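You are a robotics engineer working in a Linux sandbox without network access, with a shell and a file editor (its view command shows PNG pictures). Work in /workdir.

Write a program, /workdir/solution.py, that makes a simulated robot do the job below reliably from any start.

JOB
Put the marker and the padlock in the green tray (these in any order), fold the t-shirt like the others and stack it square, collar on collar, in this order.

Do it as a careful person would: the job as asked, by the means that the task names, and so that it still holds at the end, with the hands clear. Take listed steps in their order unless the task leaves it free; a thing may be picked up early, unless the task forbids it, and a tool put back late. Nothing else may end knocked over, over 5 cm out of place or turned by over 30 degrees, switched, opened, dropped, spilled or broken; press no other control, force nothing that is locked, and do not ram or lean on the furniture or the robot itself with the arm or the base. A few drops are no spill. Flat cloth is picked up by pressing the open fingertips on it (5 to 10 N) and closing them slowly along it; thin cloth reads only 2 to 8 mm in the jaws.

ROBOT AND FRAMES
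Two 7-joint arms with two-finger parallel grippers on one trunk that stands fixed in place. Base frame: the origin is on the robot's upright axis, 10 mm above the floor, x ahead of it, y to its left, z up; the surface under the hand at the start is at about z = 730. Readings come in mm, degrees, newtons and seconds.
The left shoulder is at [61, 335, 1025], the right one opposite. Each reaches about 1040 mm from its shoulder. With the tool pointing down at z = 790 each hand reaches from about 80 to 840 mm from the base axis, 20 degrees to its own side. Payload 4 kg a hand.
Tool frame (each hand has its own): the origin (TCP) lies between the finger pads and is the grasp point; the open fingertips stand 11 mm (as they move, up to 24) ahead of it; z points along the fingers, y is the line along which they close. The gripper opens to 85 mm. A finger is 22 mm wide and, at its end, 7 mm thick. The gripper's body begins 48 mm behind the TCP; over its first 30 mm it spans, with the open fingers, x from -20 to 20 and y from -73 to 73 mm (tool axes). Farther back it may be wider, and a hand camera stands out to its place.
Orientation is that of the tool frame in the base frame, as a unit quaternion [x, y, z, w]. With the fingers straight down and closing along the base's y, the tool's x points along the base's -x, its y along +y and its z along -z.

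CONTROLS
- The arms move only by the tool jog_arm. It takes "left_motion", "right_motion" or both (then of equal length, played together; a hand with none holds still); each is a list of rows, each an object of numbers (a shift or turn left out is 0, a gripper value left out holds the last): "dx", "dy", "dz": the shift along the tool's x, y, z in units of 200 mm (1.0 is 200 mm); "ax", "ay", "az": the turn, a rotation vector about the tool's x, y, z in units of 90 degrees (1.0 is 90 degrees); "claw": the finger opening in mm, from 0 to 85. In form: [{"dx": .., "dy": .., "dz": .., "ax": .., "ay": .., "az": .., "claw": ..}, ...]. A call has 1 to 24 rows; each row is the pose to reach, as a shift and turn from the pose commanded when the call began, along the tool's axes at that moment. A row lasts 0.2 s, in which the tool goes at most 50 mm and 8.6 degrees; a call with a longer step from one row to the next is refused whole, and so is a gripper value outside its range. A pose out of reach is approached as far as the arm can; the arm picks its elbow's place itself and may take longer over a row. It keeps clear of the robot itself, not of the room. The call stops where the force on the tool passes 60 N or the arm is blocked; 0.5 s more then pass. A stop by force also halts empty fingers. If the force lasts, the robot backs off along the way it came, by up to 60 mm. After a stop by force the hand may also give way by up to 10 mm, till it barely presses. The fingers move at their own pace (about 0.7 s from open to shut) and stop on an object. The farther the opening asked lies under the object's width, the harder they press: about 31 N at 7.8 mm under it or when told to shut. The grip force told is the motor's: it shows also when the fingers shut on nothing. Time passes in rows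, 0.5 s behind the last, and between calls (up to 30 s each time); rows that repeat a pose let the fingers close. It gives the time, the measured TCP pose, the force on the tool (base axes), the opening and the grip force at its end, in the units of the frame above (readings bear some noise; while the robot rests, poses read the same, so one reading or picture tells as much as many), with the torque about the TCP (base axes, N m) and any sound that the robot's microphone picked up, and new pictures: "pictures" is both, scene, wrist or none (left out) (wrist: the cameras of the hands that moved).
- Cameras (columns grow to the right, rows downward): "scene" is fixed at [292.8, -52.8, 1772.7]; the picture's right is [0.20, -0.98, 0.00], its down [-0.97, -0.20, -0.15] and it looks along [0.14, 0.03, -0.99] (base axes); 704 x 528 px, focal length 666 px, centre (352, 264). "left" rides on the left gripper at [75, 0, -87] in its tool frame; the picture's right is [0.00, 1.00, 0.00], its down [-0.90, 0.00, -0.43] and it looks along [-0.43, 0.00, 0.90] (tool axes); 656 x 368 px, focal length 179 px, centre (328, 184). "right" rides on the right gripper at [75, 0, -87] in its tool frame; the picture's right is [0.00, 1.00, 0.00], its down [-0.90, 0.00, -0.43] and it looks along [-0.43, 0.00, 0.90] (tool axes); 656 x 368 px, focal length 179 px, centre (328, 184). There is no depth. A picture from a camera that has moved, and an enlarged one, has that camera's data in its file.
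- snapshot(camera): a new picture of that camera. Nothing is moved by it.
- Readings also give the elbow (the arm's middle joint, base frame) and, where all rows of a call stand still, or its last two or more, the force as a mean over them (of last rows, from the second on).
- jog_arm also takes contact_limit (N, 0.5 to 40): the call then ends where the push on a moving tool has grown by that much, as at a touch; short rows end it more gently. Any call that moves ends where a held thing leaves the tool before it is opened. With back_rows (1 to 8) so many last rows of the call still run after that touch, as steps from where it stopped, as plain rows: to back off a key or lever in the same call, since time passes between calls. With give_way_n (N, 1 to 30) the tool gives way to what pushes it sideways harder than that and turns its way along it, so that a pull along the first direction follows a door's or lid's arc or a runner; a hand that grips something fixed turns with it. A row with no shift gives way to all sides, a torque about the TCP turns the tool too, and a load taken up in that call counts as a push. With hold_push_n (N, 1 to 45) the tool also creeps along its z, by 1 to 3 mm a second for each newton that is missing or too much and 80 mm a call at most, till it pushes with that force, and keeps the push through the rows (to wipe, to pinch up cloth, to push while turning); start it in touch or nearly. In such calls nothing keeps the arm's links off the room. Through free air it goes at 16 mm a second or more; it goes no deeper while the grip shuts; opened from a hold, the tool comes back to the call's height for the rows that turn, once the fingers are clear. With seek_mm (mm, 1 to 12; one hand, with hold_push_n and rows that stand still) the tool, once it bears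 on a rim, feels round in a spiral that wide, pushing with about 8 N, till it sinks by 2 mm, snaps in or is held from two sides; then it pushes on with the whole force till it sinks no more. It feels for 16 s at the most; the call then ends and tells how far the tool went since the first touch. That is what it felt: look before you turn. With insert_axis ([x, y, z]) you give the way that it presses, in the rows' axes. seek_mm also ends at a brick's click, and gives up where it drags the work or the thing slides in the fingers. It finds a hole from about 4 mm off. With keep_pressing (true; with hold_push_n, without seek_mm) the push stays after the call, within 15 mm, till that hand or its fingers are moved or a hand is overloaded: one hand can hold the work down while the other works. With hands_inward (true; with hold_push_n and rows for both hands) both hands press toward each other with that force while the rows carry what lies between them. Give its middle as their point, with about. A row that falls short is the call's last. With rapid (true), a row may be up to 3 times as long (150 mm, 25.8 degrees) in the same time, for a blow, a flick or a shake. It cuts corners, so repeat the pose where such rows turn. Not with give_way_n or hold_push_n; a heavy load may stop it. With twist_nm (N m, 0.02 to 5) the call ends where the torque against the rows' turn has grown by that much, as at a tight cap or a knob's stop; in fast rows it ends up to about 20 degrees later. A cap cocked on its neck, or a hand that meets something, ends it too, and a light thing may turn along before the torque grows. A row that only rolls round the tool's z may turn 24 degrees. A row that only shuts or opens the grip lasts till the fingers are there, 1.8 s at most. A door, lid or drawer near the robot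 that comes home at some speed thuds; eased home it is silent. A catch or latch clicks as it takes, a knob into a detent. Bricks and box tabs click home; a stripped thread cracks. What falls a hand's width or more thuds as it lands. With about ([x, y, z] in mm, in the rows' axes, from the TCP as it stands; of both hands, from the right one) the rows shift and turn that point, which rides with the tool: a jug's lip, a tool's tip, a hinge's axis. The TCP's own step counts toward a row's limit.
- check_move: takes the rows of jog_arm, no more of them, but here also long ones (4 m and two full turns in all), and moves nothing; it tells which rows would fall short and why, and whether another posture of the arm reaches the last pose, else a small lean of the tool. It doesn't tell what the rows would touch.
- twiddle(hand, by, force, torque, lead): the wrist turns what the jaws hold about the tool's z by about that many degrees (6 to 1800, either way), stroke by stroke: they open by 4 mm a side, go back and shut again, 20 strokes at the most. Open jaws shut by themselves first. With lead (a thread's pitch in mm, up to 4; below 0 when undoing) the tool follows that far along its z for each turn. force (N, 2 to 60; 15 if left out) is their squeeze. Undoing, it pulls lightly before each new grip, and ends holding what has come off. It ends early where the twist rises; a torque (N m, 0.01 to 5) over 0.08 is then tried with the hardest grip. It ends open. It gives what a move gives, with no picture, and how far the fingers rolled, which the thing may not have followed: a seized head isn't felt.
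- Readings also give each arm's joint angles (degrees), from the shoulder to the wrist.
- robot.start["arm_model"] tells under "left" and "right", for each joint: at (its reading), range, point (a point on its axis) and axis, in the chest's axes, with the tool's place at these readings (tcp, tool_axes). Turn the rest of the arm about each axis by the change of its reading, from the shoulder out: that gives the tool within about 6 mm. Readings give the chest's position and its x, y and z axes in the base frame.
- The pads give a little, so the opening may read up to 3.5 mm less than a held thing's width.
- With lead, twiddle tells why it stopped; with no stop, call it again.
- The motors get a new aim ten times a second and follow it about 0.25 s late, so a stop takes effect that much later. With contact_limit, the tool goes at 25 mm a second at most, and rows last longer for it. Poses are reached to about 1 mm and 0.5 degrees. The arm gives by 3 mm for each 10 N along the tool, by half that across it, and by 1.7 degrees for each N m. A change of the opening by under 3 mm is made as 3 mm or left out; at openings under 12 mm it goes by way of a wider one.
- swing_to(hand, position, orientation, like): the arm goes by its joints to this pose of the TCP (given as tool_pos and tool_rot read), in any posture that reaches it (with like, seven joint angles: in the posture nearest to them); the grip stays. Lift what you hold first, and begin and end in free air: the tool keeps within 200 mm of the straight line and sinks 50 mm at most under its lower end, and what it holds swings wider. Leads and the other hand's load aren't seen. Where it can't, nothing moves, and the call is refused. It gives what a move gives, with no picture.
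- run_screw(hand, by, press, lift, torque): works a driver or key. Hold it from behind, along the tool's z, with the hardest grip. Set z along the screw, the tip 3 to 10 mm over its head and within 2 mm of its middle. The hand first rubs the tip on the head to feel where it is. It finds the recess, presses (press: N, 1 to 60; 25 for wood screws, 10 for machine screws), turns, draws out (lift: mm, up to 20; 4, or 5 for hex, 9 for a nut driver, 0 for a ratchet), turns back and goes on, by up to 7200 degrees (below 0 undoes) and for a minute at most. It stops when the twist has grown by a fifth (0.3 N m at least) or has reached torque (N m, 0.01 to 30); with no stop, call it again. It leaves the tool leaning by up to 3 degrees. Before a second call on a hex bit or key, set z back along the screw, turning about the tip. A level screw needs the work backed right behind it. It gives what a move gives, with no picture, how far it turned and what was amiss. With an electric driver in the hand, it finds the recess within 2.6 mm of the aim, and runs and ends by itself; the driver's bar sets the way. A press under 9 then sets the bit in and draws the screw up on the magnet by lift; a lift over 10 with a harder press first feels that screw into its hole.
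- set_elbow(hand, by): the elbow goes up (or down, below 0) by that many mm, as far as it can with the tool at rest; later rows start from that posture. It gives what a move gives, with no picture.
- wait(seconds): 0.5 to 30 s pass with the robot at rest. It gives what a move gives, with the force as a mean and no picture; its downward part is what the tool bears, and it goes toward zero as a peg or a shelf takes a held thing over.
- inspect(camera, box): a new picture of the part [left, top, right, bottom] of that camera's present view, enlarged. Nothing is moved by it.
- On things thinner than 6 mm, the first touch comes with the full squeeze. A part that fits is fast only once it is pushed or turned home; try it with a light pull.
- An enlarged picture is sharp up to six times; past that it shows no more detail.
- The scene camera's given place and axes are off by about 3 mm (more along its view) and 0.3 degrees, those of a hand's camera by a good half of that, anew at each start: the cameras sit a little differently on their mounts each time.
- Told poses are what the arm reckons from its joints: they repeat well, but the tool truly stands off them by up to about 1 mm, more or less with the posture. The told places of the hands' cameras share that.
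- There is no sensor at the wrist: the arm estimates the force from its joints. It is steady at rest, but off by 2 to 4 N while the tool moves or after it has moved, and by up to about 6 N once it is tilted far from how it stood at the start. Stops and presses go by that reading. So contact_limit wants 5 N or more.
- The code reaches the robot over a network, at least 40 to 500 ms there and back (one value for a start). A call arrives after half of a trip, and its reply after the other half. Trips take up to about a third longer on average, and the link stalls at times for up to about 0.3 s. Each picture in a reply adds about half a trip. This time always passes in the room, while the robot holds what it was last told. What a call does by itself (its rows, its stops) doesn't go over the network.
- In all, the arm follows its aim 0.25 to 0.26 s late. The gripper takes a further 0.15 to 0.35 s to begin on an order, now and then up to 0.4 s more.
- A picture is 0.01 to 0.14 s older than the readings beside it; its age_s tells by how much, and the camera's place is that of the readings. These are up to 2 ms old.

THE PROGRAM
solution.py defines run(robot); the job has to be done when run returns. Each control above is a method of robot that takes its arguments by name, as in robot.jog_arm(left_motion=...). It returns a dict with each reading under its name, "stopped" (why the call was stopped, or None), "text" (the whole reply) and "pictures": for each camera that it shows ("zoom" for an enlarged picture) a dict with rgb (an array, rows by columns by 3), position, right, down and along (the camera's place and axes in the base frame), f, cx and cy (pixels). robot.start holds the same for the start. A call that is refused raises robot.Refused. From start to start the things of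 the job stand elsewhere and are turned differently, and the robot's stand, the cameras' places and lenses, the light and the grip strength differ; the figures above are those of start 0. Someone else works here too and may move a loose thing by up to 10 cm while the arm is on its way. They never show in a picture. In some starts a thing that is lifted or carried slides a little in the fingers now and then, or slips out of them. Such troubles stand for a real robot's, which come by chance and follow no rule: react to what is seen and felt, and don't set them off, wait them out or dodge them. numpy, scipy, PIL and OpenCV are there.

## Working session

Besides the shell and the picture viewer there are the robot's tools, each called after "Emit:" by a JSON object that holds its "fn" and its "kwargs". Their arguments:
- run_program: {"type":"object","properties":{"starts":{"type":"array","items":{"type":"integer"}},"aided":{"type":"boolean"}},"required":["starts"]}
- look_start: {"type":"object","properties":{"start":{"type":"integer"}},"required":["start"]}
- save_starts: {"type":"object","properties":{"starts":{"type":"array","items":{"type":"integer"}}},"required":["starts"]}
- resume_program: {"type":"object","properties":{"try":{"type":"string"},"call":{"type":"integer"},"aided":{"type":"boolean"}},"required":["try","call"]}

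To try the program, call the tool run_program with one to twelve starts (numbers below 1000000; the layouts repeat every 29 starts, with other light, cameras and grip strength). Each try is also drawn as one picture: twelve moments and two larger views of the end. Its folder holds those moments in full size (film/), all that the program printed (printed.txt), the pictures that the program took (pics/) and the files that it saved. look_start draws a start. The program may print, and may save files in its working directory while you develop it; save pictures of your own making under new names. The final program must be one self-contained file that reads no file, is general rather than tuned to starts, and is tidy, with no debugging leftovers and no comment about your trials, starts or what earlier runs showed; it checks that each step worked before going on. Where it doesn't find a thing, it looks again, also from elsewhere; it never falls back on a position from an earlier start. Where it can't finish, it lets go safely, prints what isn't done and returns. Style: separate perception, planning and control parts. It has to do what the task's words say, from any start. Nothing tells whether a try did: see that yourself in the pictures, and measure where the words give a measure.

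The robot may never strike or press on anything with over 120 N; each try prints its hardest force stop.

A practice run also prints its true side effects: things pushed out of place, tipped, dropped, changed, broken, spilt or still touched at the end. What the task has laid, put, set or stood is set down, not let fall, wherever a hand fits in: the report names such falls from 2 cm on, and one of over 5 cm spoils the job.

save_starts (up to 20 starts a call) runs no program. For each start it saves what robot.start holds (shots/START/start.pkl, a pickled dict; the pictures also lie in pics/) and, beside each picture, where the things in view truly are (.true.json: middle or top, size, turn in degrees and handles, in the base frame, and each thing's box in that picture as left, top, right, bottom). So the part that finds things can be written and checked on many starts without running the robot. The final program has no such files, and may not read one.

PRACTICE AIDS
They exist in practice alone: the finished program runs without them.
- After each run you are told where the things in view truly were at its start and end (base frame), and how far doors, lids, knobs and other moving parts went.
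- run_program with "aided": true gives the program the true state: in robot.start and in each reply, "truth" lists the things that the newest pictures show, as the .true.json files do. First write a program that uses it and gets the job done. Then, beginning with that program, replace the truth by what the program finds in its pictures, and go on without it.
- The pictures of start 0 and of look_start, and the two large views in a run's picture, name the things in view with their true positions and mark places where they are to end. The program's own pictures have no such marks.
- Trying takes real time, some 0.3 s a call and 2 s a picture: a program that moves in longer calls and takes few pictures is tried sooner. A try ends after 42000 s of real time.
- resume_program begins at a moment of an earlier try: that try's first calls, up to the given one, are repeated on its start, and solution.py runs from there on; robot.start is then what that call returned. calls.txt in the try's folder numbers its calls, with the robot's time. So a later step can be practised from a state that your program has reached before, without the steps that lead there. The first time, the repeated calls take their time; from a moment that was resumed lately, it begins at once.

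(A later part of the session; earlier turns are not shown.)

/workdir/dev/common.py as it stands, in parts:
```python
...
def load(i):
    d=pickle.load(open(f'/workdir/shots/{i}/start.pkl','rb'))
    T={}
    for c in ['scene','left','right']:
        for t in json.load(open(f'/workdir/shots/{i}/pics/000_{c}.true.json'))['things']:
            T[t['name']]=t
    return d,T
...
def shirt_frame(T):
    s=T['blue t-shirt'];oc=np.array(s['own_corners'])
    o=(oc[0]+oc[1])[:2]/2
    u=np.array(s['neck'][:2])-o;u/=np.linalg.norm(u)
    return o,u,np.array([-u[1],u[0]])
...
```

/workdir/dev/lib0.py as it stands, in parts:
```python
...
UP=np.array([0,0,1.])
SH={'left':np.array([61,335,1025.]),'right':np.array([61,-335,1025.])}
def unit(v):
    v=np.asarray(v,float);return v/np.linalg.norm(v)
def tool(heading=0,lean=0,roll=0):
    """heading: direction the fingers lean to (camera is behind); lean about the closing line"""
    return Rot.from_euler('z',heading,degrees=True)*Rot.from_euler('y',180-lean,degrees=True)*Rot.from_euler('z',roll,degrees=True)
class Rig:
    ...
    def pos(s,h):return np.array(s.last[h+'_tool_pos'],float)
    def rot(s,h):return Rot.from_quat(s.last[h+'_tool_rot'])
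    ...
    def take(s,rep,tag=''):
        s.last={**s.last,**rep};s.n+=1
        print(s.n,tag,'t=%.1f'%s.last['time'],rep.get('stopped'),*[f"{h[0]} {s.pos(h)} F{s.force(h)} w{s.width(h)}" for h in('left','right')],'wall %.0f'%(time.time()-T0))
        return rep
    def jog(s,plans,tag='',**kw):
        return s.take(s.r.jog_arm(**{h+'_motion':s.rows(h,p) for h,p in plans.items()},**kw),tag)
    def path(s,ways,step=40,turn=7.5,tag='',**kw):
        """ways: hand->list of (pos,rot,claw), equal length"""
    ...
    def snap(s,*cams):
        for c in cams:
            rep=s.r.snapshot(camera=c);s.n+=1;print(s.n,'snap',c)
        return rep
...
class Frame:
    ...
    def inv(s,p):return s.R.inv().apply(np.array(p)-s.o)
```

Emit:
{"fn": "run_program", "kwargs": {"starts": [18], "aided": true}}

```text
start 18: the program ran to its end; ended at 31 s after 21 calls; force stops 0; side effects: wj tee is still touched; picture: runs/004_start18/film.png
truly, at the start (base frame, mm): marker middle [376.0, 141.0, 745.0], turned -8.0 degrees; finds top [575.0, 166.0, 739.0], turned -95.0 degrees; padlock middle [433.0, 232.0, 743.0], turned 7.0 degrees; blue t-shirt middle [673.0, -235.0, 737.0], its own corners (two of the hem, then the upper outer ends) [[285.0, -448.0, 737.0], [331.0, 47.0, 737.0], [888.0, 109.0, 737.0], [821.0, -612.0, 736.0]], the middle of its top edge [985.0, -264.0, 737.0], 100% lying open; green tray middle [575.0, 166.0, 750.0], turned -95.0 degrees
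truly, at the end (base frame, mm): marker middle [376.0, 141.0, 745.0], turned -8.0 degrees; finds top [575.0, 166.0, 739.0], turned -95.0 degrees; padlock middle [433.0, 232.0, 743.0], turned 7.0 degrees; blue t-shirt middle [663.0, -237.0, 743.0], its own corners (two of the hem, then the upper outer ends) [[279.0, -439.0, 737.0], [325.0, -48.0, 829.0], [845.0, 104.0, 736.0], [816.0, -606.0, 736.0]], the middle of its top edge [977.0, -255.0, 737.0], 95% lying open; folded blue t-shirt middle [432.0, -670.0, 764.0], turned -94.0 degrees; folded blue t-shirt middle [449.0, -666.0, 744.0], turned -96.0 degrees; green tray middle [575.0, 166.0, 750.0], turned -95.0 degrees
got
10 snap right
11 snap left
12  t=26.7 None l [359.    9.4 761.5] F[0.3 0.1 6.9] w6.0 r [ 415.3 -485.2  864.4] F[-2.9 -1.7 -0.2] w85.2 wall 174
time: 26.7
left_tool_pos: [359.0, 9.4, 761.5]
left_tool_rot: [0.046, 0.999, -0.001, 0.002]
left_contact_force: [0.3, 0.1, 6.9]
left_mean force: [0.46, -0.2, 6.99]
left_torque: [0.08, -0.11, -0.05]
left_gripper_width: 6.0
left_finger_force: 4.4
left_joint angles: [25.6, 46.5, -32.3, 107.4, 39.8, 37.5, 102.8]
left_elbow: [336.1, 205.0, 1317.1]
right_tool_pos: [415.3, -485.2, 864.4]
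right_tool_rot: [-0.306, 0.923, 0.157, 0.171]
right_contact_force: [-2.9, -1.7, -0.2]
right_mean force: [-2.94, -1.73, -0.14]
right_torque: [0.27, -0.43, -0.04]
right_gripper_width: 85.2
right_finger_force: 0.0
right_joint angles: [-68.9, 109.4, -139.4, 111.9, 79.7, 117.4, 175.3]
right_elbow: [188.0, -708.0, 889.0]
left joints allow a turn about the tool's z of: [90.0, -360.0]
chest position: [-0.2, 0.1, 1024.8]
chest axes: [[1.0, 0.0, 0.0001], [0.0, 1.0, 0.0], [-0.0001, 0.0, 1.0]]
13 snap right
14 snap left
15  t=28.6 None l [356.3  -4.3 821.8] F[ 2.5 -0.6 -1.2] w4.0 r [ 415.4 -485.2  864.4] F[-3.  -1.7 -0.2] w85.2 wall 209
16 snap right
17 snap left
18  t=30.7 None l [350.8 -63.5 864.7] F[ 2.  -0.4  0. ] w4.0 r [ 415.3 -485.3  864.4] F[-3.  -1.7 -0.2] w85.2 wall 264
19 snap right
20 snap left
21 snap scene
[{'name': 'marker', 'centre': [376.0, 141.0, 745.0], 'size': [120.0, 19.0, 19.0], 'yaw': -8.0, 'tilt': 0, 'foot_top_z': [735.0, 754.0]}, {'name': 'finds', 'top': [575.0, 166.0, 739.0], 'size': [174.0, 114.0], 'yaw': -95.0}, {'name': 'padlock', 'centre': [433.0, 232.0, 743.0], 'size': [40.0, 65.0, 16.0], 'yaw': 7.0, 'tilt': 0, 'foot_top_z': [735.0, 751.0]}, {'name': 'blue t-shirt', 'centre': [663.0, -237.0, 743.0], 'corners': [[279.0, -439.0, 737.0], [795.0, -622.0, 738.0], [947.0, -42.0, 736.0], [325.0, -48.0, 829.0]], 'top_z': 853.0, 'own_corners': [[279.0, -439.0, 737.0], [325.0, -48.0, 829.0], [845.0, 104.0, 736.0], [816.0, -606.0, 736.0]], 'lies_open': 0.95, 'neck': [977.0, -255.0, 737.0]}, {'name': 'folded blue t-shirt', 'centre': [432.0, -670.0, 764.0], 'size': [286.0, 372.0, 20.0], 'yaw': -94.0, 'tilt': 0, 'foot_top_z': [755.0, 774.0]}, {'name': 'folded blue t-shirt', 'centre': [449.0, -666.0, 744.0], 'size': [286.0, 372.0, 20.0], 'yaw': -96.0, 'tilt': 0, 'foot_top_z':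 [732.0, 757.0]}, {'name': 'green tray', 'centre': [575.0, 166.0, 750.0], 'size': [180.0, 120.0, 30.0], 'yaw': -95.0, 'tilt': 0, 'foot_top_z': [735.0, 765.0]}]
```

```bash
cd /workdir; ls runs/004_start18 runs/004_start18/*/; grep -E '^[0-9]' runs/004_start18/printed.txt; cat runs/004_start18/calls.txt | cut -c1-250
```

```text
runs/004_start18:
calls.txt
film
film.png
pics
printed.txt
solution.py

runs/004_start18/film/:
00_0s.png
01_0s.png
02_6s.png
03_6s.png
04_13s.png
05_13s.png
06_27s.png
07_27s.png
08_31s.png
09_31s.png
10_31s.png
11_31s.png

runs/004_start18/pics/:
000_left.json
000_left.png
000_right.json
000_right.png
000_scene.json
000_scene.png
002_right.json
002_right.png
012_right.json
012_right.png
013_left.json
013_left.png
016_right.json
016_right.png
017_left.json
017_left.png
019_right.json
019_right.png
020_left.json
020_left.png
022_right.json
022_right.png
023_left.json
023_left.png
024_scene.json
024_scene.png
1  t=3.7 None l [387.   -5.6 885.7] F[-0.3 -1.4  0.1] w39.6 r [ 435.4 -662.6  985. ] F[-3.  -0.7  1.4] w0.0 wall 3
2 snap right
3  t=6.1 None l [387.   -5.8 885.6] F[ 0.1 -1.7  0. ] w39.6 r [ 433.7 -666.8  834.9] F[-3.6 -0.9 -1. ] w0.0 wall 5
4  t=8.7 stopped in row 10 (right hand): the force on the tool changed by as much as was asked; the commanded pose now lies on the row's line, as far along as the tool got l [387.   -5.8 885.6] F[ 0.  -1.4  0.3] w39.6 r [ 434.7 -665.8  797.7] F[-1.4 -1.  -1. ] w0.0 wall 8
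5  t=9.7 None l [387.   -5.8 885.6] F[-0.1 -1.   0.5] w39.6 r [ 434.6 -665.7  798.2] F[-1.4 -1.  -0.7] w0.0 wall 10
6  t=10.8 None l [387.   -5.9 885.6] F[-0.4 -1.4  0.2] w39.6 r [ 434.5 -664.4  864.3] F[-1.8 -0.7 -0.7] w0.0 wall 11
7  t=13.0 None l [387.1  -5.7 885.6] F[ 0.2 -0.6  0.5] w39.6 r [ 415.5 -485.   864.3] F[-2.9 -1.9 -0.1] w85.2 wall 13
8  t=14.9 None l [357.7   9.8 779.5] F[ 0.2 -0.3  1.3] w39.6 r [ 415.4 -485.2  864.4] F[-3.  -1.7 -0.1] w85.2 wall 14
9  t=17.0 stopped in row 7 (left hand): the force on the tool changed by as much as was asked; the commanded pose now lies on the row's line, as far along as the tool got l [358.5   9.9 759.9] F[0.7 0.3 3. ] w39.6 r [ 415.3 -485.2  864.4] F[-2.9 -1.8 -0.1] w85.2 wall 27
10 snap right
11 snap left
12  t=26.7 None l [359.    9.4 761.5] F[0.3 0.1 6.9] w6.0 r [ 415.3 -485.2  864.4] F[-2.9 -1.7 -0.2] w85.2 wall 174
13 snap right
14 snap left
15  t=28.6 None l [356.3  -4.3 821.8] F[ 2.5 -0.6 -1.2] w4.0 r [ 415.4 -485.2  864.4] F[-3.  -1.7 -0.2] w85.2 wall 209
16 snap right
17 snap left
18  t=30.7 None l [350.8 -63.5 864.7] F[ 2.  -0.4  0. ] w4.0 r [ 415.3 -485.3  864.4] F[-3.  -1.7 -0.2] w85.2 wall 264
19 snap right
20 snap left
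21 snap scene
1 3.7 s jog_arm
2 3.9 s snapshot
3 6.1 s jog_arm
4 8.7 s jog_arm
5 9.7 s wait
6 10.8 s jog_arm
7 13.0 s jog_arm
8 14.9 s jog_arm
9 17.0 s jog_arm
10 17.1 s snapshot
11 17.2 s snapshot
12 26.7 s jog_arm
13 26.8 s snapshot
14 27.0 s snapshot
15 28.6 s jog_arm
16 28.8 s snapshot
17 28.9 s snapshot
18 30.7 s jog_arm
19 30.8 s snapshot
20 31.0 s snapshot
21 31.2 s snapshot
```

View /workdir/runs/004_start18/film.png

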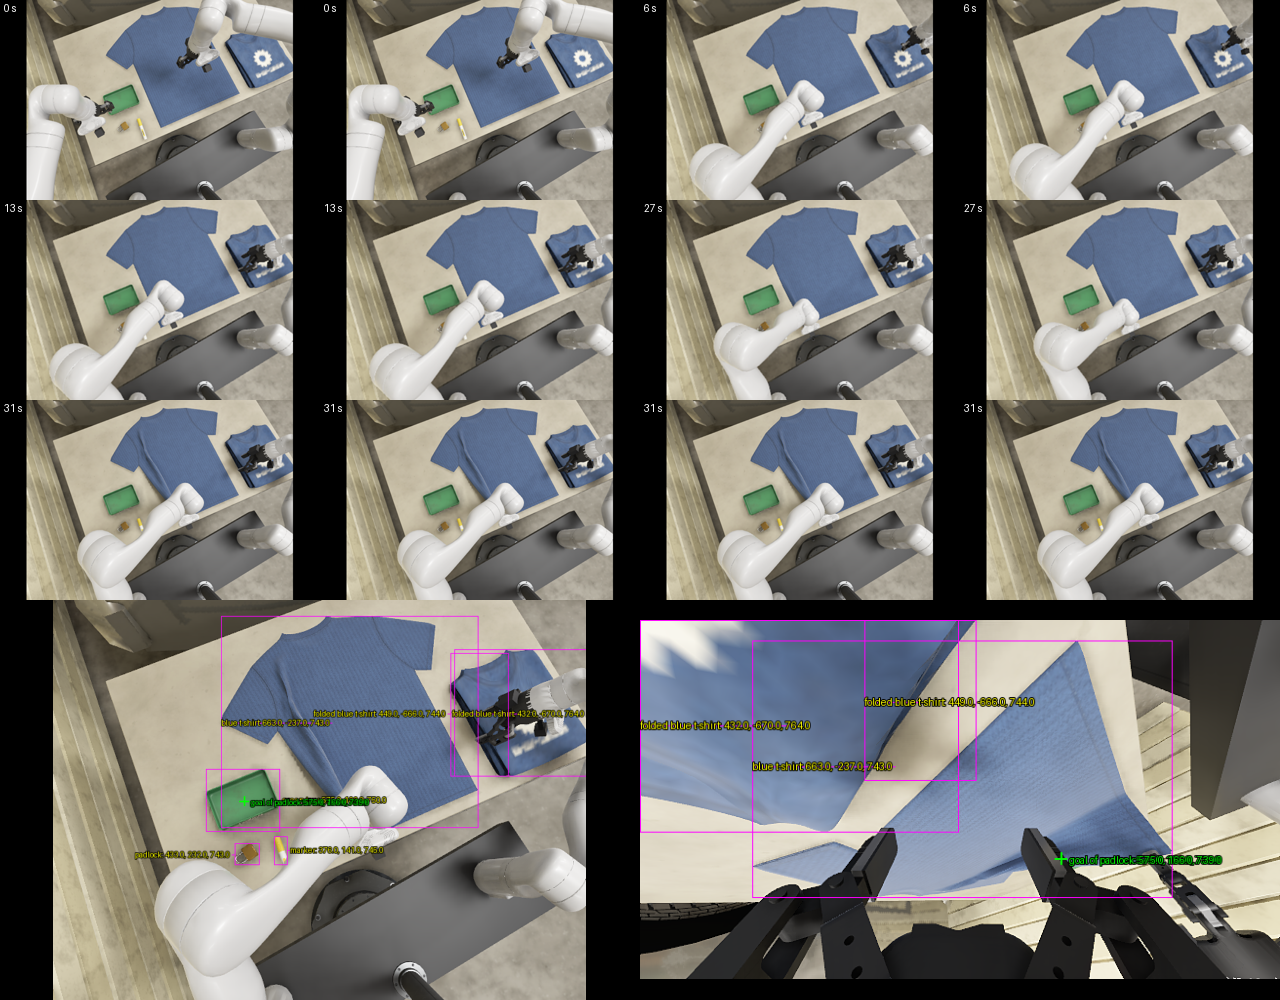

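```bash
cd /workdir; cat > dev/mont.py <<'E'
import sys,glob,cv2,numpy as np,os
# mont.py run cols pattern...
run=glob.glob(f'/workdir/runs/{sys.argv[1]}*')[0];cols=int(sys.argv[2])
fs=[]
for p in sys.argv[3:] or ['*']:
    fs+=sorted(glob.glob(f'{run}/pics/{p}.png')) if '/' not in p else sorted(glob.glob(f'{run}/{p}.png'))
if len(sys.argv)==3: fs=[f for f in fs if '000_' not in f]
ims=[]
W=min(704,1968//cols)
for f in fs:
    im=cv2.imread(f)
    if f.endswith(('left.png','right.png')):im=im[::-1,::-1]
    im=cv2.resize(im,(W,int(im.shape[0]*W/im.shape[1])),interpolation=cv2.INTER_AREA)
    cv2.putText(im,os.path.basename(f)[:-4],(4,18),0,.6,(0,0,255),2);ims.append(im)
rows=[]
for k in range(0,len(ims),cols):
    r=ims[k:k+cols];H=max(i.shape[0] for i in r)
    r=[np.pad(i,((0,H-i.shape[0]),(0,0),(0,0))) for i in r]+[np.zeros((H,W,3),'u1')]*(cols-len(r))
    rows.append(np.hstack(r))
cv2.imwrite('/workdir/out/m.png',np.vstack(rows))
E
python3 dev/mont.py 004 3
```

```text
(no output)
```

View /workdir/out/m.png

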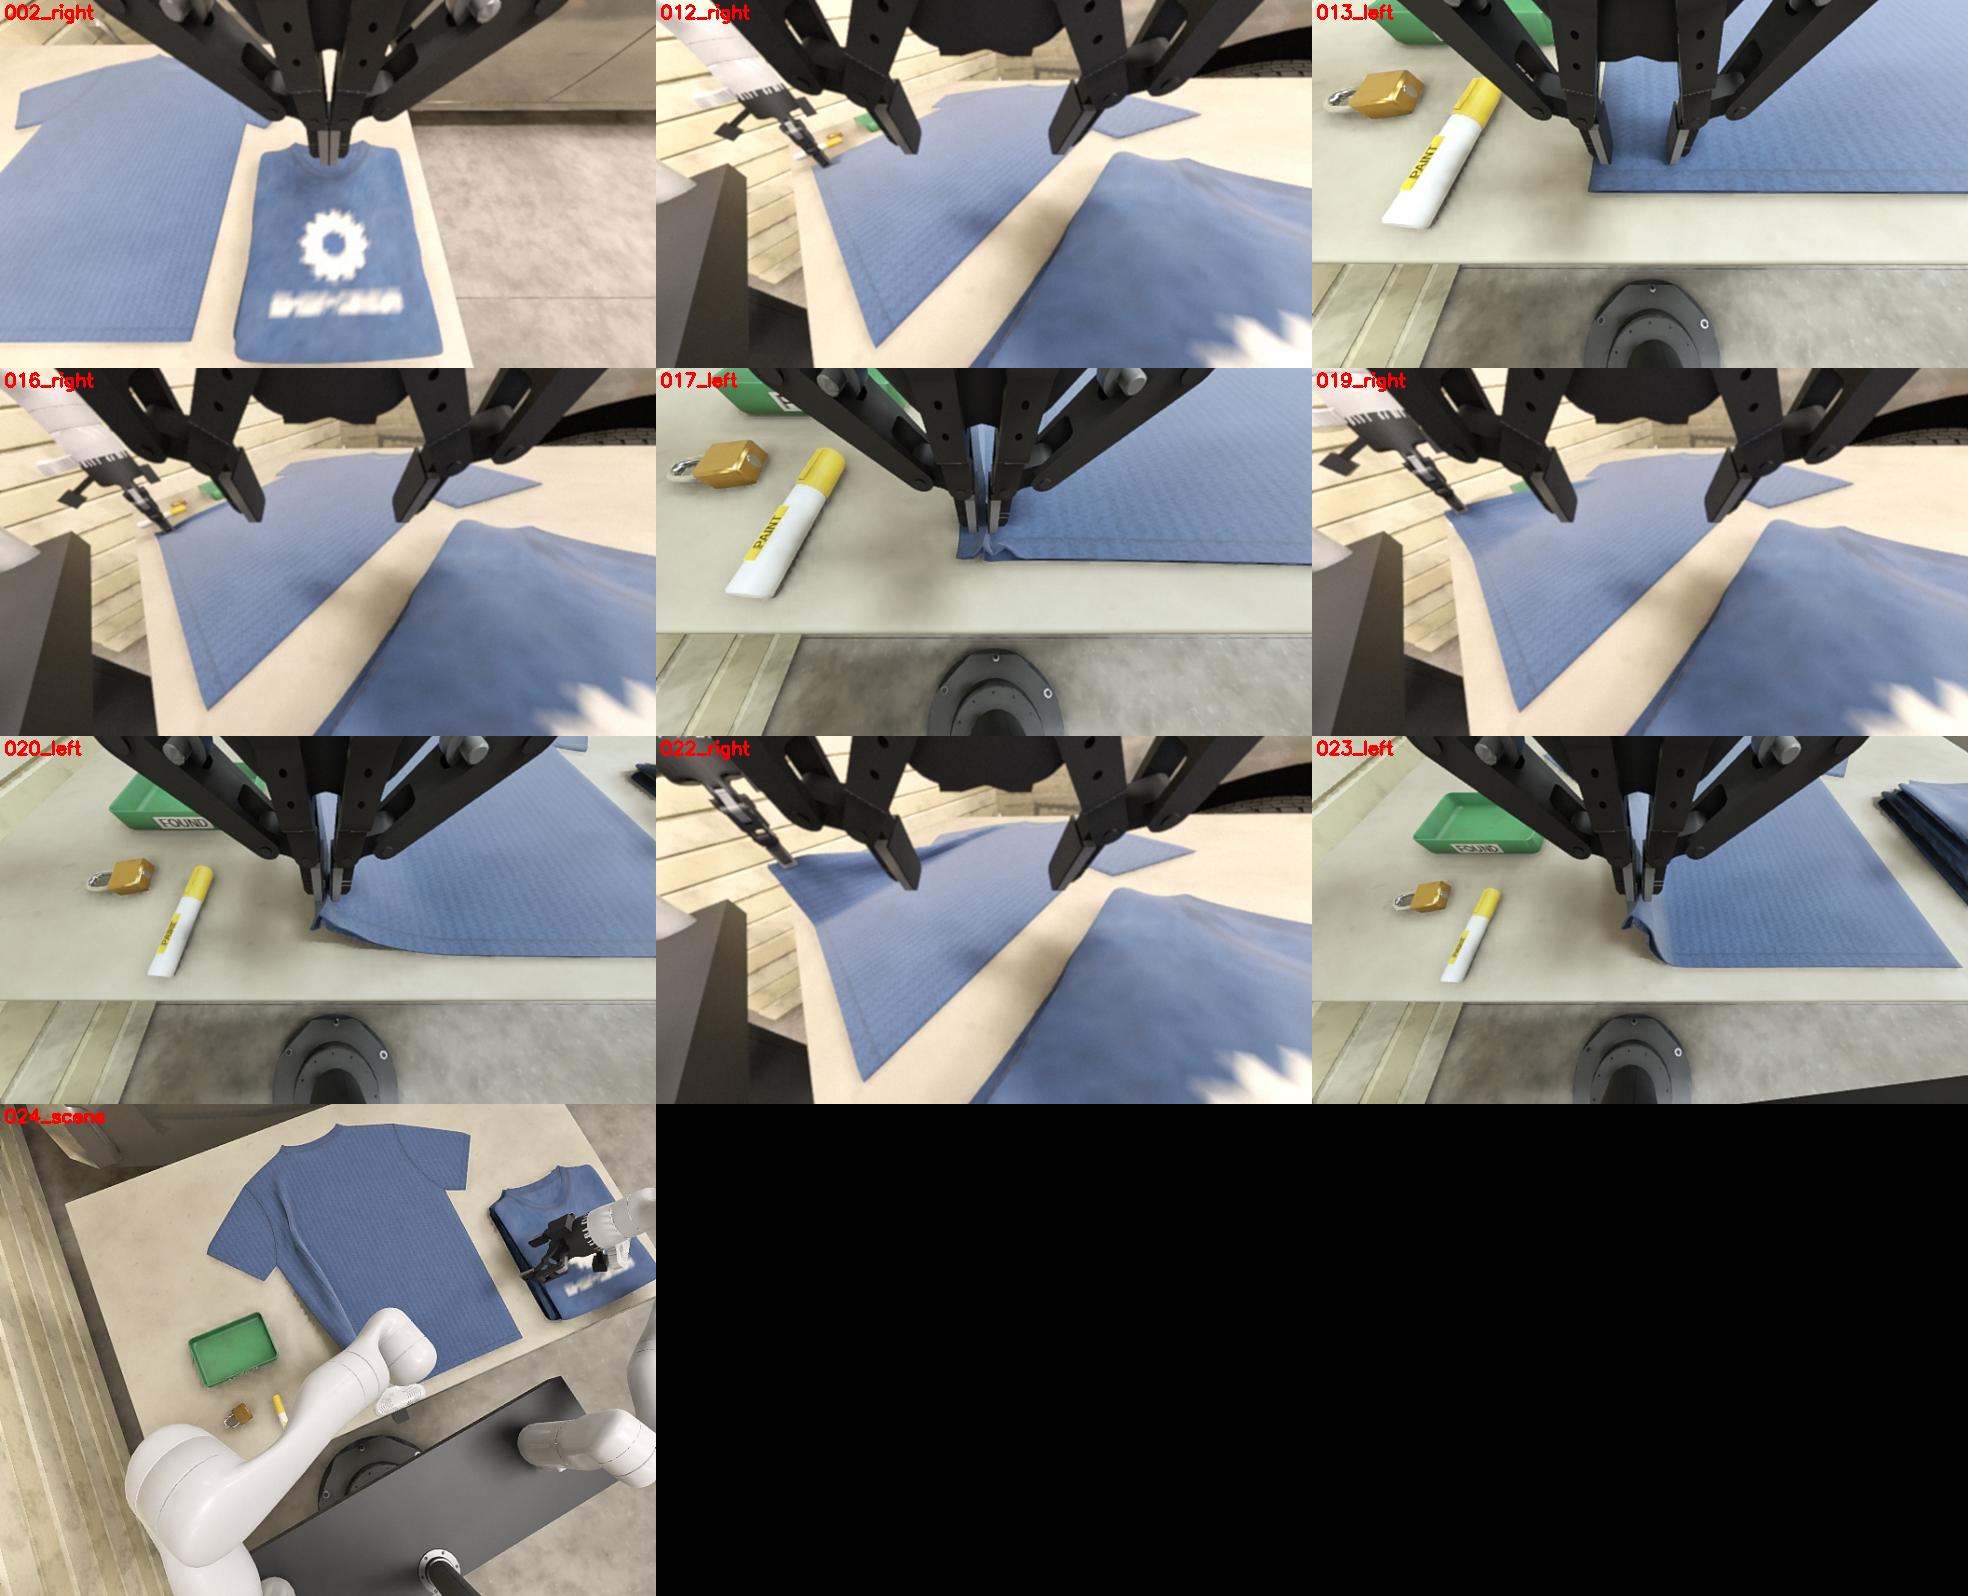

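```bash
cd /workdir; ls . dev runs; sed -n 1,200p runs/004_start18/printed.txt | grep -E 'allow|sound|joint' | head -20
```

```text
.:
dev
out
pics
runs
shots
solution.py
start0

dev:
common.py
e1.py
lib0.py
mont.py
sheet.py
sheet2.py

runs:
002_start1
004_start18
left_joint angles: [19.9, 38.2, -41.4, 94.7, 28.8, 58.3, 114.4]
right_joint angles: [-77.5, 68.1, -73.5, 91.7, 67.5, 74.1, 166.6]
right joints allow a turn about the tool's z of: [360.0, -10.0]
left_joint angles: [19.9, 38.2, -41.4, 94.7, 28.8, 58.3, 114.4]
right_joint angles: [-77.5, 68.0, -73.5, 91.8, 67.4, 74.1, 166.6]
left_joint angles: [25.6, 46.8, -32.3, 107.2, 39.5, 37.9, 103.0]
right_joint angles: [-68.9, 109.4, -139.4, 111.9, 79.7, 117.4, 175.3]
left joints allow a turn about the tool's z of: [90.0, -360.0]
left_joint angles: [25.6, 46.5, -32.3, 107.4, 39.8, 37.5, 102.8]
right_joint angles: [-68.9, 109.4, -139.4, 111.9, 79.7, 117.4, 175.3]
left joints allow a turn about the tool's z of: [90.0, -360.0]
```

```bash
cd /workdir; cat > dev/kin.py <<'E'
class Chain:
    def __init__(s,start,hand):
        m=start['arm_model'][hand];s.hand=hand
        o=np.array(start['chest position'],float)
        s.at=np.array(m['at']);s.lim=np.array(m['range'])
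        s.point=np.array(m['point'])+o;s.axis=np.array([unit(a) for a in m['axis']])
        s.tcp=np.array(m['tcp'])+o;s.R=Rot.from_quat(start[hand+'_tool_rot']).as_matrix()
    def fk(s,q):
        R=np.eye(3);t=np.zeros(3);P=[];A=[]
        Rs=Rot.from_rotvec(s.axis*np.radians(q-s.at)[:,None]).as_matrix()
        for p,a,Ri in zip(s.point,s.axis,Rs):
            P.append(R@p+t);A.append(R@a)
            t=t+R@(p-Ri@p);R=R@Ri
        return R@s.tcp+t,R@s.R,np.array(P),np.array(A)
    def ik(s,q,p,r,elbow=None,it=60):
        q=np.array(q,float);Rt=r.as_matrix()
        for k in range(it):
            t,R,P,A=s.fk(q)
            e=np.r_[p-t,300*Rot.from_matrix(Rt@R.T).as_rotvec()]
            J=np.r_[np.cross(A,t-P).T,300*A.T]
            if elbow is None and np.abs(e).max()<.2:break
            Ji=J.T@np.linalg.inv(J@J.T+100*np.eye(6))
            d=Ji@e
            if elbow is not None and k<it-10:
                Je=np.cross(A,P[3]-P);Je[3:]=0
                d+=(np.eye(7)-Ji@J)@(Je@elbow)*.002
            d=np.degrees(d);d*=min(1,12/np.abs(d).max())
            q=np.clip(q+d,s.lim[:,0],s.lim[:,1])
        return q,np.abs(e).max()
def reach_lean(hand,p,heading=None,span=700):
    d=p-SH[hand]
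    if heading is None:heading=np.degrees(np.arctan2(d[1],d[0]))
    for lean in range(0,80):
        if np.linalg.norm(d-309.5*tool(heading,lean).apply(UP))<=span:break
    return heading,lean
E
cd dev; cat lib0.py kin.py > L.py; python3 - <<'E'
from common import *
from L import *
np.set_printoptions(precision=0,suppress=True,linewidth=200)
for i in (2,3,25,18,21,10):
    d,T=load(i);o,u,v=shirt_frame(T)
    F=Frame(o,np.degrees(np.arctan2(u[1],u[0])),T['green tray']['foot_top_z'][0])
    print('start',i)
    for h,name,uv in [('left','hemL',(40,225)),('left','hemL2',(40,60)),('right','slvL',(510,340)),('right','slvL2',(510,-54)),('left','hemR',(40,-225)),('right','slvR',(510,-340)),('left','h3',(25,110)),('right','h3',(25,-110)),('left','h4',(350,110)),('right','h4',(350,-110)),('right','fold',(50,0)),('right','pile',(10,-450))]:
        C=Chain(d,h);p=F(*uv,20)
        hd,ln=reach_lean(h,p,span=710)
        sg=1 if h=='left' else -1
        q,e=C.ik([-hd*sg,40,0,80,0,50,-90*sg],p,tool(hd,ln,180),elbow=UP)
        print('  ',h,name,p,round(hd-F.yaw),ln,'lean at heading u:',reach_lean(h,p,F.yaw,710)[1],q,round(e,1))
E
```

```text
start 2
   left hemL [368. -93. 754.] -60 0 lean at heading u: 0 [55. 49.  1. 90. -2. 41.  2.] 0.0
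   left hemL2 [ 385. -257.  754.] -67 0 lean at heading u: 0 [62. 66.  2. 48. -3. 65.  2.] 0.0
   right slvL [824.  70. 754.] 22 30 lean at heading u: 34 [28. 77.  5. 32. -6. 42.  3.] 0.0
   right slvL2 [ 864. -322.  754.] -5 18 lean at heading u: 18 [ 1. 75.  4. 31. -5. 56.  2.] 0.0
   left hemR [ 414. -540.  754.] -74 51 lean at heading u: 79 [67. 82. -3. 34.  7. 13. -3.] 0.0
   right slvR [ 894. -607.  754.] -24 33 lean at heading u: 37 [-17.  78.   5.  30.  -7.  39.   3.] 0.0
   left h3 [ 365. -209.  754.] -67 0 lean at heading u: 0 [61. 59.  2. 66. -2. 55.  2.] 0.0
   right h3 [ 388. -427.  754.] -22 0 lean at heading u: 0 [-13.  36.   6. 127. -11.  18.  12.] 0.0
   left h4 [ 688. -175.  754.] -45 19 lean at heading u: 30 [39. 74.  3. 33. -4. 54.  2.] 0.0
   right h4 [ 711. -394.  754.] -11 0 lean at heading u: 0 [-5. 64.  3. 54. -2. 62.  2.] 0.0
   right fold [ 401. -315.  754.] -3 0 lean at heading u: 0 [  6.  36.   6. 127. -11.  18.  12.] 0.0
   right pile [ 407. -767.  754.] -57 0 lean at heading u: 0 [-50.  52.   2.  82.  -2.  46.   2.] 0.0
start 3
   left hemL [370. -93. 761.] -47 0 lean at heading u: 0 [55. 48.  1. 90. -2. 42.  2.] 0.0
   left hemL2 [ 350. -257.  761.] -57 0 lean at heading u: 0 [64. 63.  2. 54. -2. 63.  2.] 0.0
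   right slvL [850. -36. 761.] 28 26 lean at heading u: 31 [21. 75.  4. 32. -6. 47.  3.] 0.0
   right slvL2 [ 803. -427.  761.] 0 8 lean at heading u: 8 [-7. 73.  4. 32. -4. 67.  2.] 0.0
   left hemR [ 316. -540.  761.] -67 41 lean at heading u: 79 [74. 78.  1. 34. -2. 27.  1.] 0.0
   right slvR [ 768. -711.  761.] -21 18 lean at heading u: 19 [-27.  74.   4.  31.  -5.  57.   2.] 0.0
   left h3 [ 341. -206.  761.] -56 0 lean at heading u: 0 [63. 57.  2. 70. -2. 54.  2.] 0.0
   right h3 [ 315. -424.  761.] -12 0 lean at heading u: 0 [-16.  32.   7. 139. -22.  10.  23.] 0.0
   left h4 [ 664. -245.  761.] -37 25 lean at heading u: 33 [44. 74.  3. 34. -3. 47.  2.] 0.0
   right h4 [ 637. -463.  761.] -6 0 lean at heading u: 0 [-12.  55.   2.  73.  -2.  52.   2.] 0.0
   right fold [ 353. -318.  761.] 10 0 lean at heading u: 0 [  7.  33.   7. 135. -17.  12.  19.] 0.0
   right pile [ 259. -760.  761.] -58 0 lean at heading u: 0 [-64.  44.   3. 101.  -3.  35.   3.] 0.0
start 25
   left hemL [418. -36. 768.] -41 0 lean at heading u: 0 [46. 47.  1. 92. -2. 41.  2.] 0.0
   left hemL2 [ 402. -201.  768.] -52 0 lean at heading u: 0 [58. 59.  2. 62. -2. 59.  2.] 0.0
   right slvL [896.  34. 768.] 29 42 lean at heading u: 54 [25. 78.  5. 33. -9. 27.  5.] 0.0
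   right slvL2 [ 859. -359.  768.] 4 17 lean at heading u: 17 [-1. 74.  4. 30. -5. 59.  2.] 0.0
   left hemR [ 375. -484.  768.] -64 33 lean at heading u: 79 [69. 75.  2. 34. -3. 38.  2.] 0.0
   right slvR [ 832. -643.  768.] -16 23 lean at heading u: 25 [-21.  75.   5.  29.  -6.  53.   2.] 0.0
   left h3 [ 392. -149.  768.] -50 0 lean at heading u: 0 [56. 54.  2. 75. -2. 51.  2.] 0.0
   right h3 [ 371. -368.  768.] -1 0 lean at heading u: 0 [ -3.  32.   6. 132. -12.  16.  13.] 0.0
   left h4 [ 715. -180.  768.] -33 24 lean at heading u: 30 [38. 74.  3. 33. -4. 49.  2.] 0.0
   right h4 [ 694. -399.  768.] 0 0 lean at heading u: 0 [-5. 60.  2. 59. -2. 60.  2.] 0.0
   right fold [ 406. -261.  768.] 17 0 lean at heading u: 0 [ 15.  35.   5. 124.  -8.  21.   9.] 0.0
   right pile [ 324. -705.  768.] -49 0 lean at heading u: 0 [-53.  42.   3. 104.  -3.  34.   3.] 0.0
start 18
   left hemL [369.  20. 755.] -40 0 lean at heading u: 0 [ 45.  42.   0. 108.  -0.  30.   1.] 0.0
   left hemL2 [ 353. -144.  755.] -53 0 lean at heading u: 0 [59. 52.  2. 82. -2. 46.  2.] 0.0
   right slvL [848.  90. 755.] 34 37 lean at heading u: 52 [29. 78.  5. 32. -7. 33.  4.] 0.0
   right slvL2 [ 811. -302.  755.] 8 8 lean at heading u: 8 [ 3. 74.  4. 31. -4. 67.  2.] 0.0
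   left hemR [ 327. -428.  755.] -65 19 lean at heading u: 79 [71. 74.  3. 34. -3. 53.  2.] 0.0
   right slvR [ 784. -587.  755.] -14 11 lean at heading u: 11 [-19.  74.   4.  31.  -5.  64.   2.] 0.0
   left h3 [343. -93. 755.] -51 0 lean at heading u: 0 [57. 48.  1. 93. -2. 39.  2.] 0.0
   right h3 [ 323. -312.  755.] 10 0 lean at heading u: 0 [  8.  33.   5. 141. -26.   7.  27.] 0.0
   left h4 [ 667. -124.  755.] -32 10 lean at heading u: 12 [37. 73.  3. 33. -3. 64.  2.] 0.0
   right h4 [ 646. -343.  755.] 5 0 lean at heading u: 0 [-0. 55.  2. 75. -2. 50.  2.] 0.0
   right fold [ 358. -205.  755.] 29 0 lean at heading u: 0 [ 27.  35.   6. 130. -13.  15.  15.] 0.0
   right pile [ 276. -649.  755.] -50 0 lean at heading u: 0 [-53.  39.   4. 118.  -7.  23.   7.] 0.0
start 21
   left hemL [272.  74. 752.] -50 0 lean at heading u: 0 [ 47.  36.  -4. 128.   8.  16.  -7.] 0.0
   left hemL2 [268. -91. 752.] -63 0 lean at heading u: 0 [ 64.  45.   1. 102.  -1.  33.   2.] 0.0
   right slvL [745. 178. 752.] 38 28 lean at heading u: 41 [37. 76.  4. 32. -6. 44.  3.] 0.0
   right slvL2 [ 736. -216.  752.] 11 0 lean at heading u: 0 [10. 69.  3. 43. -3. 69.  2.] 0.0
   left hemR [ 262. -376.  752.] -73 6 lean at heading u: 28 [75. 72.  3. 35. -3. 67.  1.] 0.0
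   right slvR [ 729. -502.  752.] -13 0 lean at heading u: 0 [-14.  70.   3.  40.  -3.  70.   2.] 0.0
   left h3 [255. -41. 752.] -61 0 lean at heading u: 0 [ 62.  41.  -0. 112.   0.  27.   0.] 0.0
   right h3 [ 249. -261.  752.] 23 0 lean at heading u: 0 [ 17.  33.  -4. 145. -27.  -5.  28.] 70.2
   left h4 [579. -48. 752.] -35 0 lean at heading u: 0 [37. 62.  2. 59. -2. 59.  2.] 0.0
   right h4 [ 574. -268.  752.] 9 0 lean at heading u: 0 [ 8. 49.  2. 91. -3. 40.  3.] 0.0
   right fold [ 277. -151.  752.] 42 0 lean at heading u: 0 [ 44.  34.   6. 138. -23.   9.  24.] 0.0
   right pile [ 226. -600.  752.] -57 0 lean at heading u: 0 [-54.  36.   6. 131. -15.  14.  16.] 0.0
start 10
   left hemL [348. 129. 752.] -37 0 lean at heading u: 0 [ 33.  37.  -3. 125.   5.  18.  -4.] 0.0
   left hemL2 [352. -36. 752.] -53 0 lean at heading u: 0 [ 52.  45.   1. 102.  -1.  33.   1.] 0.0
   right slvL [816. 255. 752.] 37 56 lean at heading u: 79 [ 40.  84.   9.  33. -32.   8.  24.] 0.0
   right slvL2 [ 825. -139.  752.] 13 15 lean at heading u: 16 [15. 74.  4. 32. -5. 59.  2.] 0.0
   left hemR [ 359. -321.  752.] -67 3 lean at heading u: 6 [66. 72.  3. 36. -3. 70.  1.] 0.0
   right slvR [ 831. -425.  752.] -8 13 lean at heading u: 13 [-6. 74.  4. 32. -4. 61.  2.] 0.0
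   left h3 [336.  14. 752.] -51 0 lean at heading u: 0 [ 49.  41.  -0. 112.   0.  27.   0.] 0.0
   right h3 [ 341. -206.  752.] 23 0 lean at heading u: 0 [ 28.  35.   6. 133. -17.  12.  18.] 0.0
   left h4 [661.  21. 752.] -29 0 lean at heading u: 0 [28. 67.  3. 47. -3. 66.  2.] 0.0
   right h4 [ 666. -198.  752.] 11 0 lean at heading u: 0 [13. 59.  2. 66. -2. 55.  2.] 0.0
   right fold [363. -95. 752.] 37 0 lean at heading u: 0 [ 41.  39.   4. 119.  -7.  22.   8.] 0.0
   right pile [ 334. -546.  752.] -39 0 lean at heading u: 0 [-34.  37.   5. 126. -10.  18.  11.] 0.0
```

```bash
cd /workdir; cat > dev/cl.py <<'E'
TIP=24.
def tip_pose(hand,tip,heading=None,minlean=0):
    """tip: lowest point of shut fingertips"""
    hd,ln=reach_lean(hand,tip+UP*20,heading,705)
    for _ in range(2):
        ln=max(ln,minlean)
        r=tool(hd,ln,180);p=tip-TIP*r.apply(UP)+UP*11*abs(np.sin(np.radians(ln)))
        hd,ln2=reach_lean(hand,p,heading,705)
        if _==0: ln=(ln+ln2)/2
    return p,r
def azim(hand,p):
    d=p-SH[hand];return np.degrees(np.arctan2(d[1],d[0]))
def ready(g,hand,p,r):
    C=Chain(g.r.start,hand) if not hasattr(g,'C') else g.C[hand]
    sg=1 if hand=='left' else -1
    q,e=C.ik([-azim(hand,p)*sg,40,0,80,0,50,0],p,r,elbow=UP)
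    print('like',q.round(),e)
    g.take(g.r.swing_to(hand=hand,position=list(map(float,p)),orientation=list(map(float,r.as_quat())),like=list(map(float,q))),'swing')
def pinch(g,inward,w,push=7,stepw=4,**kw):
    pl={}
    for h,d in inward.items():
        p,r=g.pos(h),g.rot(h);y=r.apply([0,1,0]);y[2]=0
        y=y*np.sign(y@d)
        ws=list(np.arange(w,0,-stepw))+[0,0,0]
        pl[h]=[(p,r,w)]*2+[(p+y*(w-max(c,4))/2,r,c) for c in ws]
    return g.jog(pl,'pinch',hold_push_n=push,**kw)
def joints(g):print('   q',g.last['left_joint angles'],g.last['right_joint angles'])
def shirt(rep):
    try:
        for t in rep['truth']:
            if 'shirt' in t['name']:print('   ',t)
    except Exception as e:pass
def side_fold(g,F,sg,half=143,w=40):
    pts={'left':np.array([32,sg*224.]),'right':np.array([522,sg*343.])}
    hd={'left':F.yaw if sg>0 else azim('left',F(*pts['left'])),'right':F.yaw+sg*32}
    if sg<0:pts['left']=np.array([30,sg*220.])
    g.path({h:[(*tip_pose(h,F(*pts[h],z),hd[h]),w) for z in(70,6)] for h in pts},tag='down')
    pinch(g,{'left':F.R.apply([1,-sg,0]),'right':F.R.apply([0,-sg,0])},w,pictures='wrist');joints(g)
    s={h:F.inv(g.pos(h)+TIP*g.rot(h).apply(UP)) for h in pts};print(s)
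    ways={h:[] for h in pts}
    N=20
    for i in range(1,N+1):
        a=np.pi*i/N;k=(abs(np.cos(a))**1.5+abs(np.sin(a))**1.5)**(-1/1.5)
        for h in pts:
            r=abs(s[h][1])-half
            tip=F(s[h][0],sg*(half+r*k*np.cos(a)),3+r*k*np.sin(a)*.95+12*i/N)
            ways[h].append((*tip_pose(h,tip,hd[h]+(F.yaw-sg*20-hd[h])*i/N*(h=='right')),None))
    g.path({h:w_[:10] for h,w_ in ways.items()},tag='arc1',pictures='both')
    g.path({h:w_[10:] for h,w_ in ways.items()},tag='arc2',pictures='both');joints(g)
    out=F.R.apply([0,-sg,0])
    g.jog({h:[(g.pos(h)+out*a+UP*b,g.rot(h),45) for a,b in[(0,.5),(1,0),(3,0),(8,0),(18,2),(30,8),(40,25),(40,60),(40,90)]] for h in pts},'release',pictures='wrist')
def park(g,F):
    return g.path({'left':[(np.array([380,260,1000.]),tool(-40,10,180),85)],'right':[(F(100,-420,270),tool(0,10,180),85)]},tag='park',step=48,turn=8.2,pictures='scene')
E
cat > dev/e2.py <<'E'
def run(robot):
    g=Rig(robot)
    F=Frame((308,-200.5),-5.4,735)
    ready(g,'left',F(60,260,200),tool(F.yaw,0,180))
    ready(g,'right',F(300,0,250),tool(F.yaw+20,10,180))
    joints(g)
    side_fold(g,F,1)
    shirt(g.snap('scene'))
    side_fold(g,F,-1)
    shirt(park(g,F))
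E
cat dev/lib0.py dev/kin.py dev/cl.py dev/e2.py > solution.py
```

```text
(no output)
```

Emit:
{"fn": "run_program", "kwargs": {"starts": [18], "aided": true}}

```text
start 18: the program ran to its end; ended at 61 s after 14 calls; force stops 0; side effects: none; picture: runs/005_start18/film.png
truly, at the start (base frame, mm): marker middle [376.0, 141.0, 745.0], turned -8.0 degrees; finds top [575.0, 166.0, 739.0], turned -95.0 degrees; padlock middle [433.0, 232.0, 743.0], turned 7.0 degrees; blue t-shirt middle [673.0, -235.0, 737.0], its own corners (two of the hem, then the upper outer ends) [[285.0, -448.0, 737.0], [331.0, 47.0, 737.0], [888.0, 109.0, 737.0], [821.0, -612.0, 736.0]], the middle of its top edge [985.0, -264.0, 737.0], 100% lying open; green tray middle [575.0, 166.0, 750.0], turned -95.0 degrees
truly, at the end (base frame, mm): marker middle [376.0, 141.0, 745.0], turned -8.0 degrees; finds top [575.0, 166.0, 739.0], turned -95.0 degrees; padlock middle [433.0, 232.0, 743.0], turned 7.0 degrees; blue t-shirt middle [669.0, -281.0, 740.0], its own corners (two of the hem, then the upper outer ends) [[284.0, -446.0, 737.0], [318.0, -138.0, 766.0], [852.0, -319.0, 747.0], [821.0, -611.0, 736.0]], the middle of its top edge [985.0, -263.0, 737.0], 79% lying open; folded blue t-shirt middle [432.0, -670.0, 764.0], turned -94.0 degrees; folded blue t-shirt middle [449.0, -666.0, 744.0], turned -96.0 degrees; green tray middle [575.0, 166.0, 750.0], turned -95.0 degrees
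0 r [ 843.3 -109.   946.3] F[-1.9 -1.7 -1.5] w3.2 wall 202
6 arc2 t=35.1 None l [ 349.6 -124.   774.6] F[ 1.2  0.7 -0.6] w4.0 r [ 833.5 -292.7  777.6] F[-0.8 -0.4 -0.8] w3.2 wall 236
   q [58.9, 48.4, 2.6, 86.0, -2.6, 45.8, -49.8] [9.7, 71.0, 14.0, 35.5, -5.2, 60.2, -30.2]
7 release t=38.3 None l [ 346.5 -163.5  865.1] F[ 0.8 -0.9  1.6] w45.2 r [ 829.  -332.6  866.4] F[-1.2 -1.6 -0.3] w44.8 wall 266
8 snap scene
    {'name': 'blue t-shirt', 'centre': [669.0, -281.0, 740.0], 'corners': [[284.0, -446.0, 737.0], [811.0, -620.0, 737.0], [994.0, -149.0, 740.0], [322.0, -62.0, 737.0]], 'top_z': 767.0, 'own_corners': [[284.0, -446.0, 737.0], [318.0, -138.0, 766.0], [852.0, -319.0, 747.0], [821.0, -611.0, 736.0]], 'lies_open': 0.79, 'neck': [985.0, -263.0, 737.0]}
9 down t=42.4 None l [ 323.7 -343.2  840.4] F[ 0.3 -0.1 -0.5] w40.0 r [ 798.2 -536.   837.6] F[-0.7 -3.6  1. ] w39.6 wall 269
10 pinch t=46.0 None l [ 343.1 -340.   801.1] F[-0.5 -0.6  1.2] w0.0 r [ 814.5 -526.8  805.6] F[-1.4 -2.1  0.1] w0.0 wall 272
   q [53.6, 66.6, -40.2, 52.1, 44.8, 59.6, -36.6] [-9.4, 70.3, 12.9, 31.4, -6.9, 64.7, -20.5]
{'left': array([  51.17748122, -140.31331788,   42.77765203]), 'right': array([ 540.41379098, -280.35109159,   47.44325376])}
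11 arc1 t=47.6 None l [ 343.8 -341.6  780.3] F[ 0.3 -0.2  0.7] w0.0 r [ 815.2 -522.6  791.7] F[-1.6  0.1  0.8] w0.0 wall 274
12 arc2 t=52.9 None l [ 344.5 -346.1  770.6] F[ 0.1 -1.1  0. ] w0.0 r [ 833.3 -306.9  855.6] F[-0.5 -0.9  0.3] w0.0 wall 293
   q [55.7, 75.2, -46.1, 37.3, 46.8, 70.8, -11.3] [-11.7, 72.8, -62.1, 36.3, 62.9, 72.7, -19.1]
13 release t=56.1 None l [ 347.5 -306.4  860.7] F[ 2.8 -0.5 -0.2] w45.2 r [ 836.4 -267.6  946.1] F[-2.2 -1.7 -0.9] w44.8 wall 298
14 park t=60.4 None l [382.6 259.7 999.7] F[ 0.  -0.2  1.2] w85.2 r [ 369.8 -628.3 1006. ] F[-1.5 -2.   0.1] w84.8 wall 302
    {'name': 'blue t-shirt', 'centre': [669.0, -281.0, 740.0], 'corners': [[284.0, -446.0, 737.0], [811.0, -620.0, 737.0], [994.0, -149.0, 740.0], [322.0, -62.0, 737.0]], 'top_z': 767.0, 'own_corners': [[284.0, -446.0, 737.0], [318.0, -138.0, 766.0], [852.0, -319.0, 747.0], [821.0, -611.0, 736.0]], 'lies_open': 0.79, 'neck': [985.0, -263.0, 737.0]}
    {'name': 'folded blue t-shirt', 'centre': [432.0, -670.0, 764.0], 'size': [286.0, 372.0, 20.0], 'yaw': -94.0, 'tilt': 0, 'foot_top_z': [755.0, 774.0]}
    {'name': 'folded blue t-shirt', 'centre': [449.0, -666.0, 744.0], 'size': [286.0, 372.0, 20.0], 'yaw': -96.0, 'tilt': 0, 'foot_top_z': [732.0, 757.0]}
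```

```bash
cd /workdir; head -12 runs/005_start18/printed.txt; python3 dev/mont.py 005 3
```

```text
like [ 42.  23.   3.  99.  -2.  58. -33.] 4.263256414560601e-13
1 swing t=10.1 None l [392.3  52.8 935.1] F[1.3 0.3 1.3] w85.2 r [ 505.6 -200.1 1013.2] F[-0.8 -1.   0.5] w85.2 wall 6
like [11. 29.  3. 80. -2. 61.  6.] 4.547473508864641e-13
2 swing t=17.4 None l [392.4  52.9 935.3] F[1.3 0.  1. ] w85.2 r [ 606.6 -228.2  984.7] F[-2.1  0.4 -0.9] w85.2 wall 11
   q [41.1, 23.3, 2.2, 98.7, -1.3, 58.1, -32.7] [11.0, 29.2, 1.7, 79.7, -1.9, 61.2, 5.6]
3 down t=20.8 None l [361.3  19.5 763.7] F[0.  0.  0.3] w40.4 r [846.1  84.8 767.9] F[-1.1 -1.3  1.8] w40.0 wall 16
4 pinch t=29.4 None l [361.1   1.4 761.2] F[0.8 1.3 7.1] w4.0 r [860.3  71.2 762.4] F[-2.5 -1.7  6.8] w3.2 wall 158
   q [48.9, 41.6, 1.9, 107.0, -1.9, 30.9, -40.7] [26.6, 76.7, 0.2, 35.7, -0.2, 28.6, 0.3]
{'left': array([ 34.05804262, 205.9628126 ,   2.20081604]), 'right': array([537.10436035, 330.52181348,   8.78016393])}
5 arc1 t=32.3 None l [353.9 -61.4 823.9] F[-0.1 -0.8 -0.2] w4.0 r [ 843.3 -109.   946.3] F[-1.9 -1.7 -1.5] w3.2 wall 202
6 arc2 t=35.1 None l [ 349.6 -124.   774.6] F[ 1.2  0.7 -0.6] w4.0 r [ 833.5 -292.7  777.6] F[-0.8 -0.4 -0.8] w3.2 wall 236
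   q [58.9, 48.4, 2.6, 86.0, -2.6, 45.8, -49.8] [9.7, 71.0, 14.0, 35.5, -5.2, 60.2, -30.2]
```

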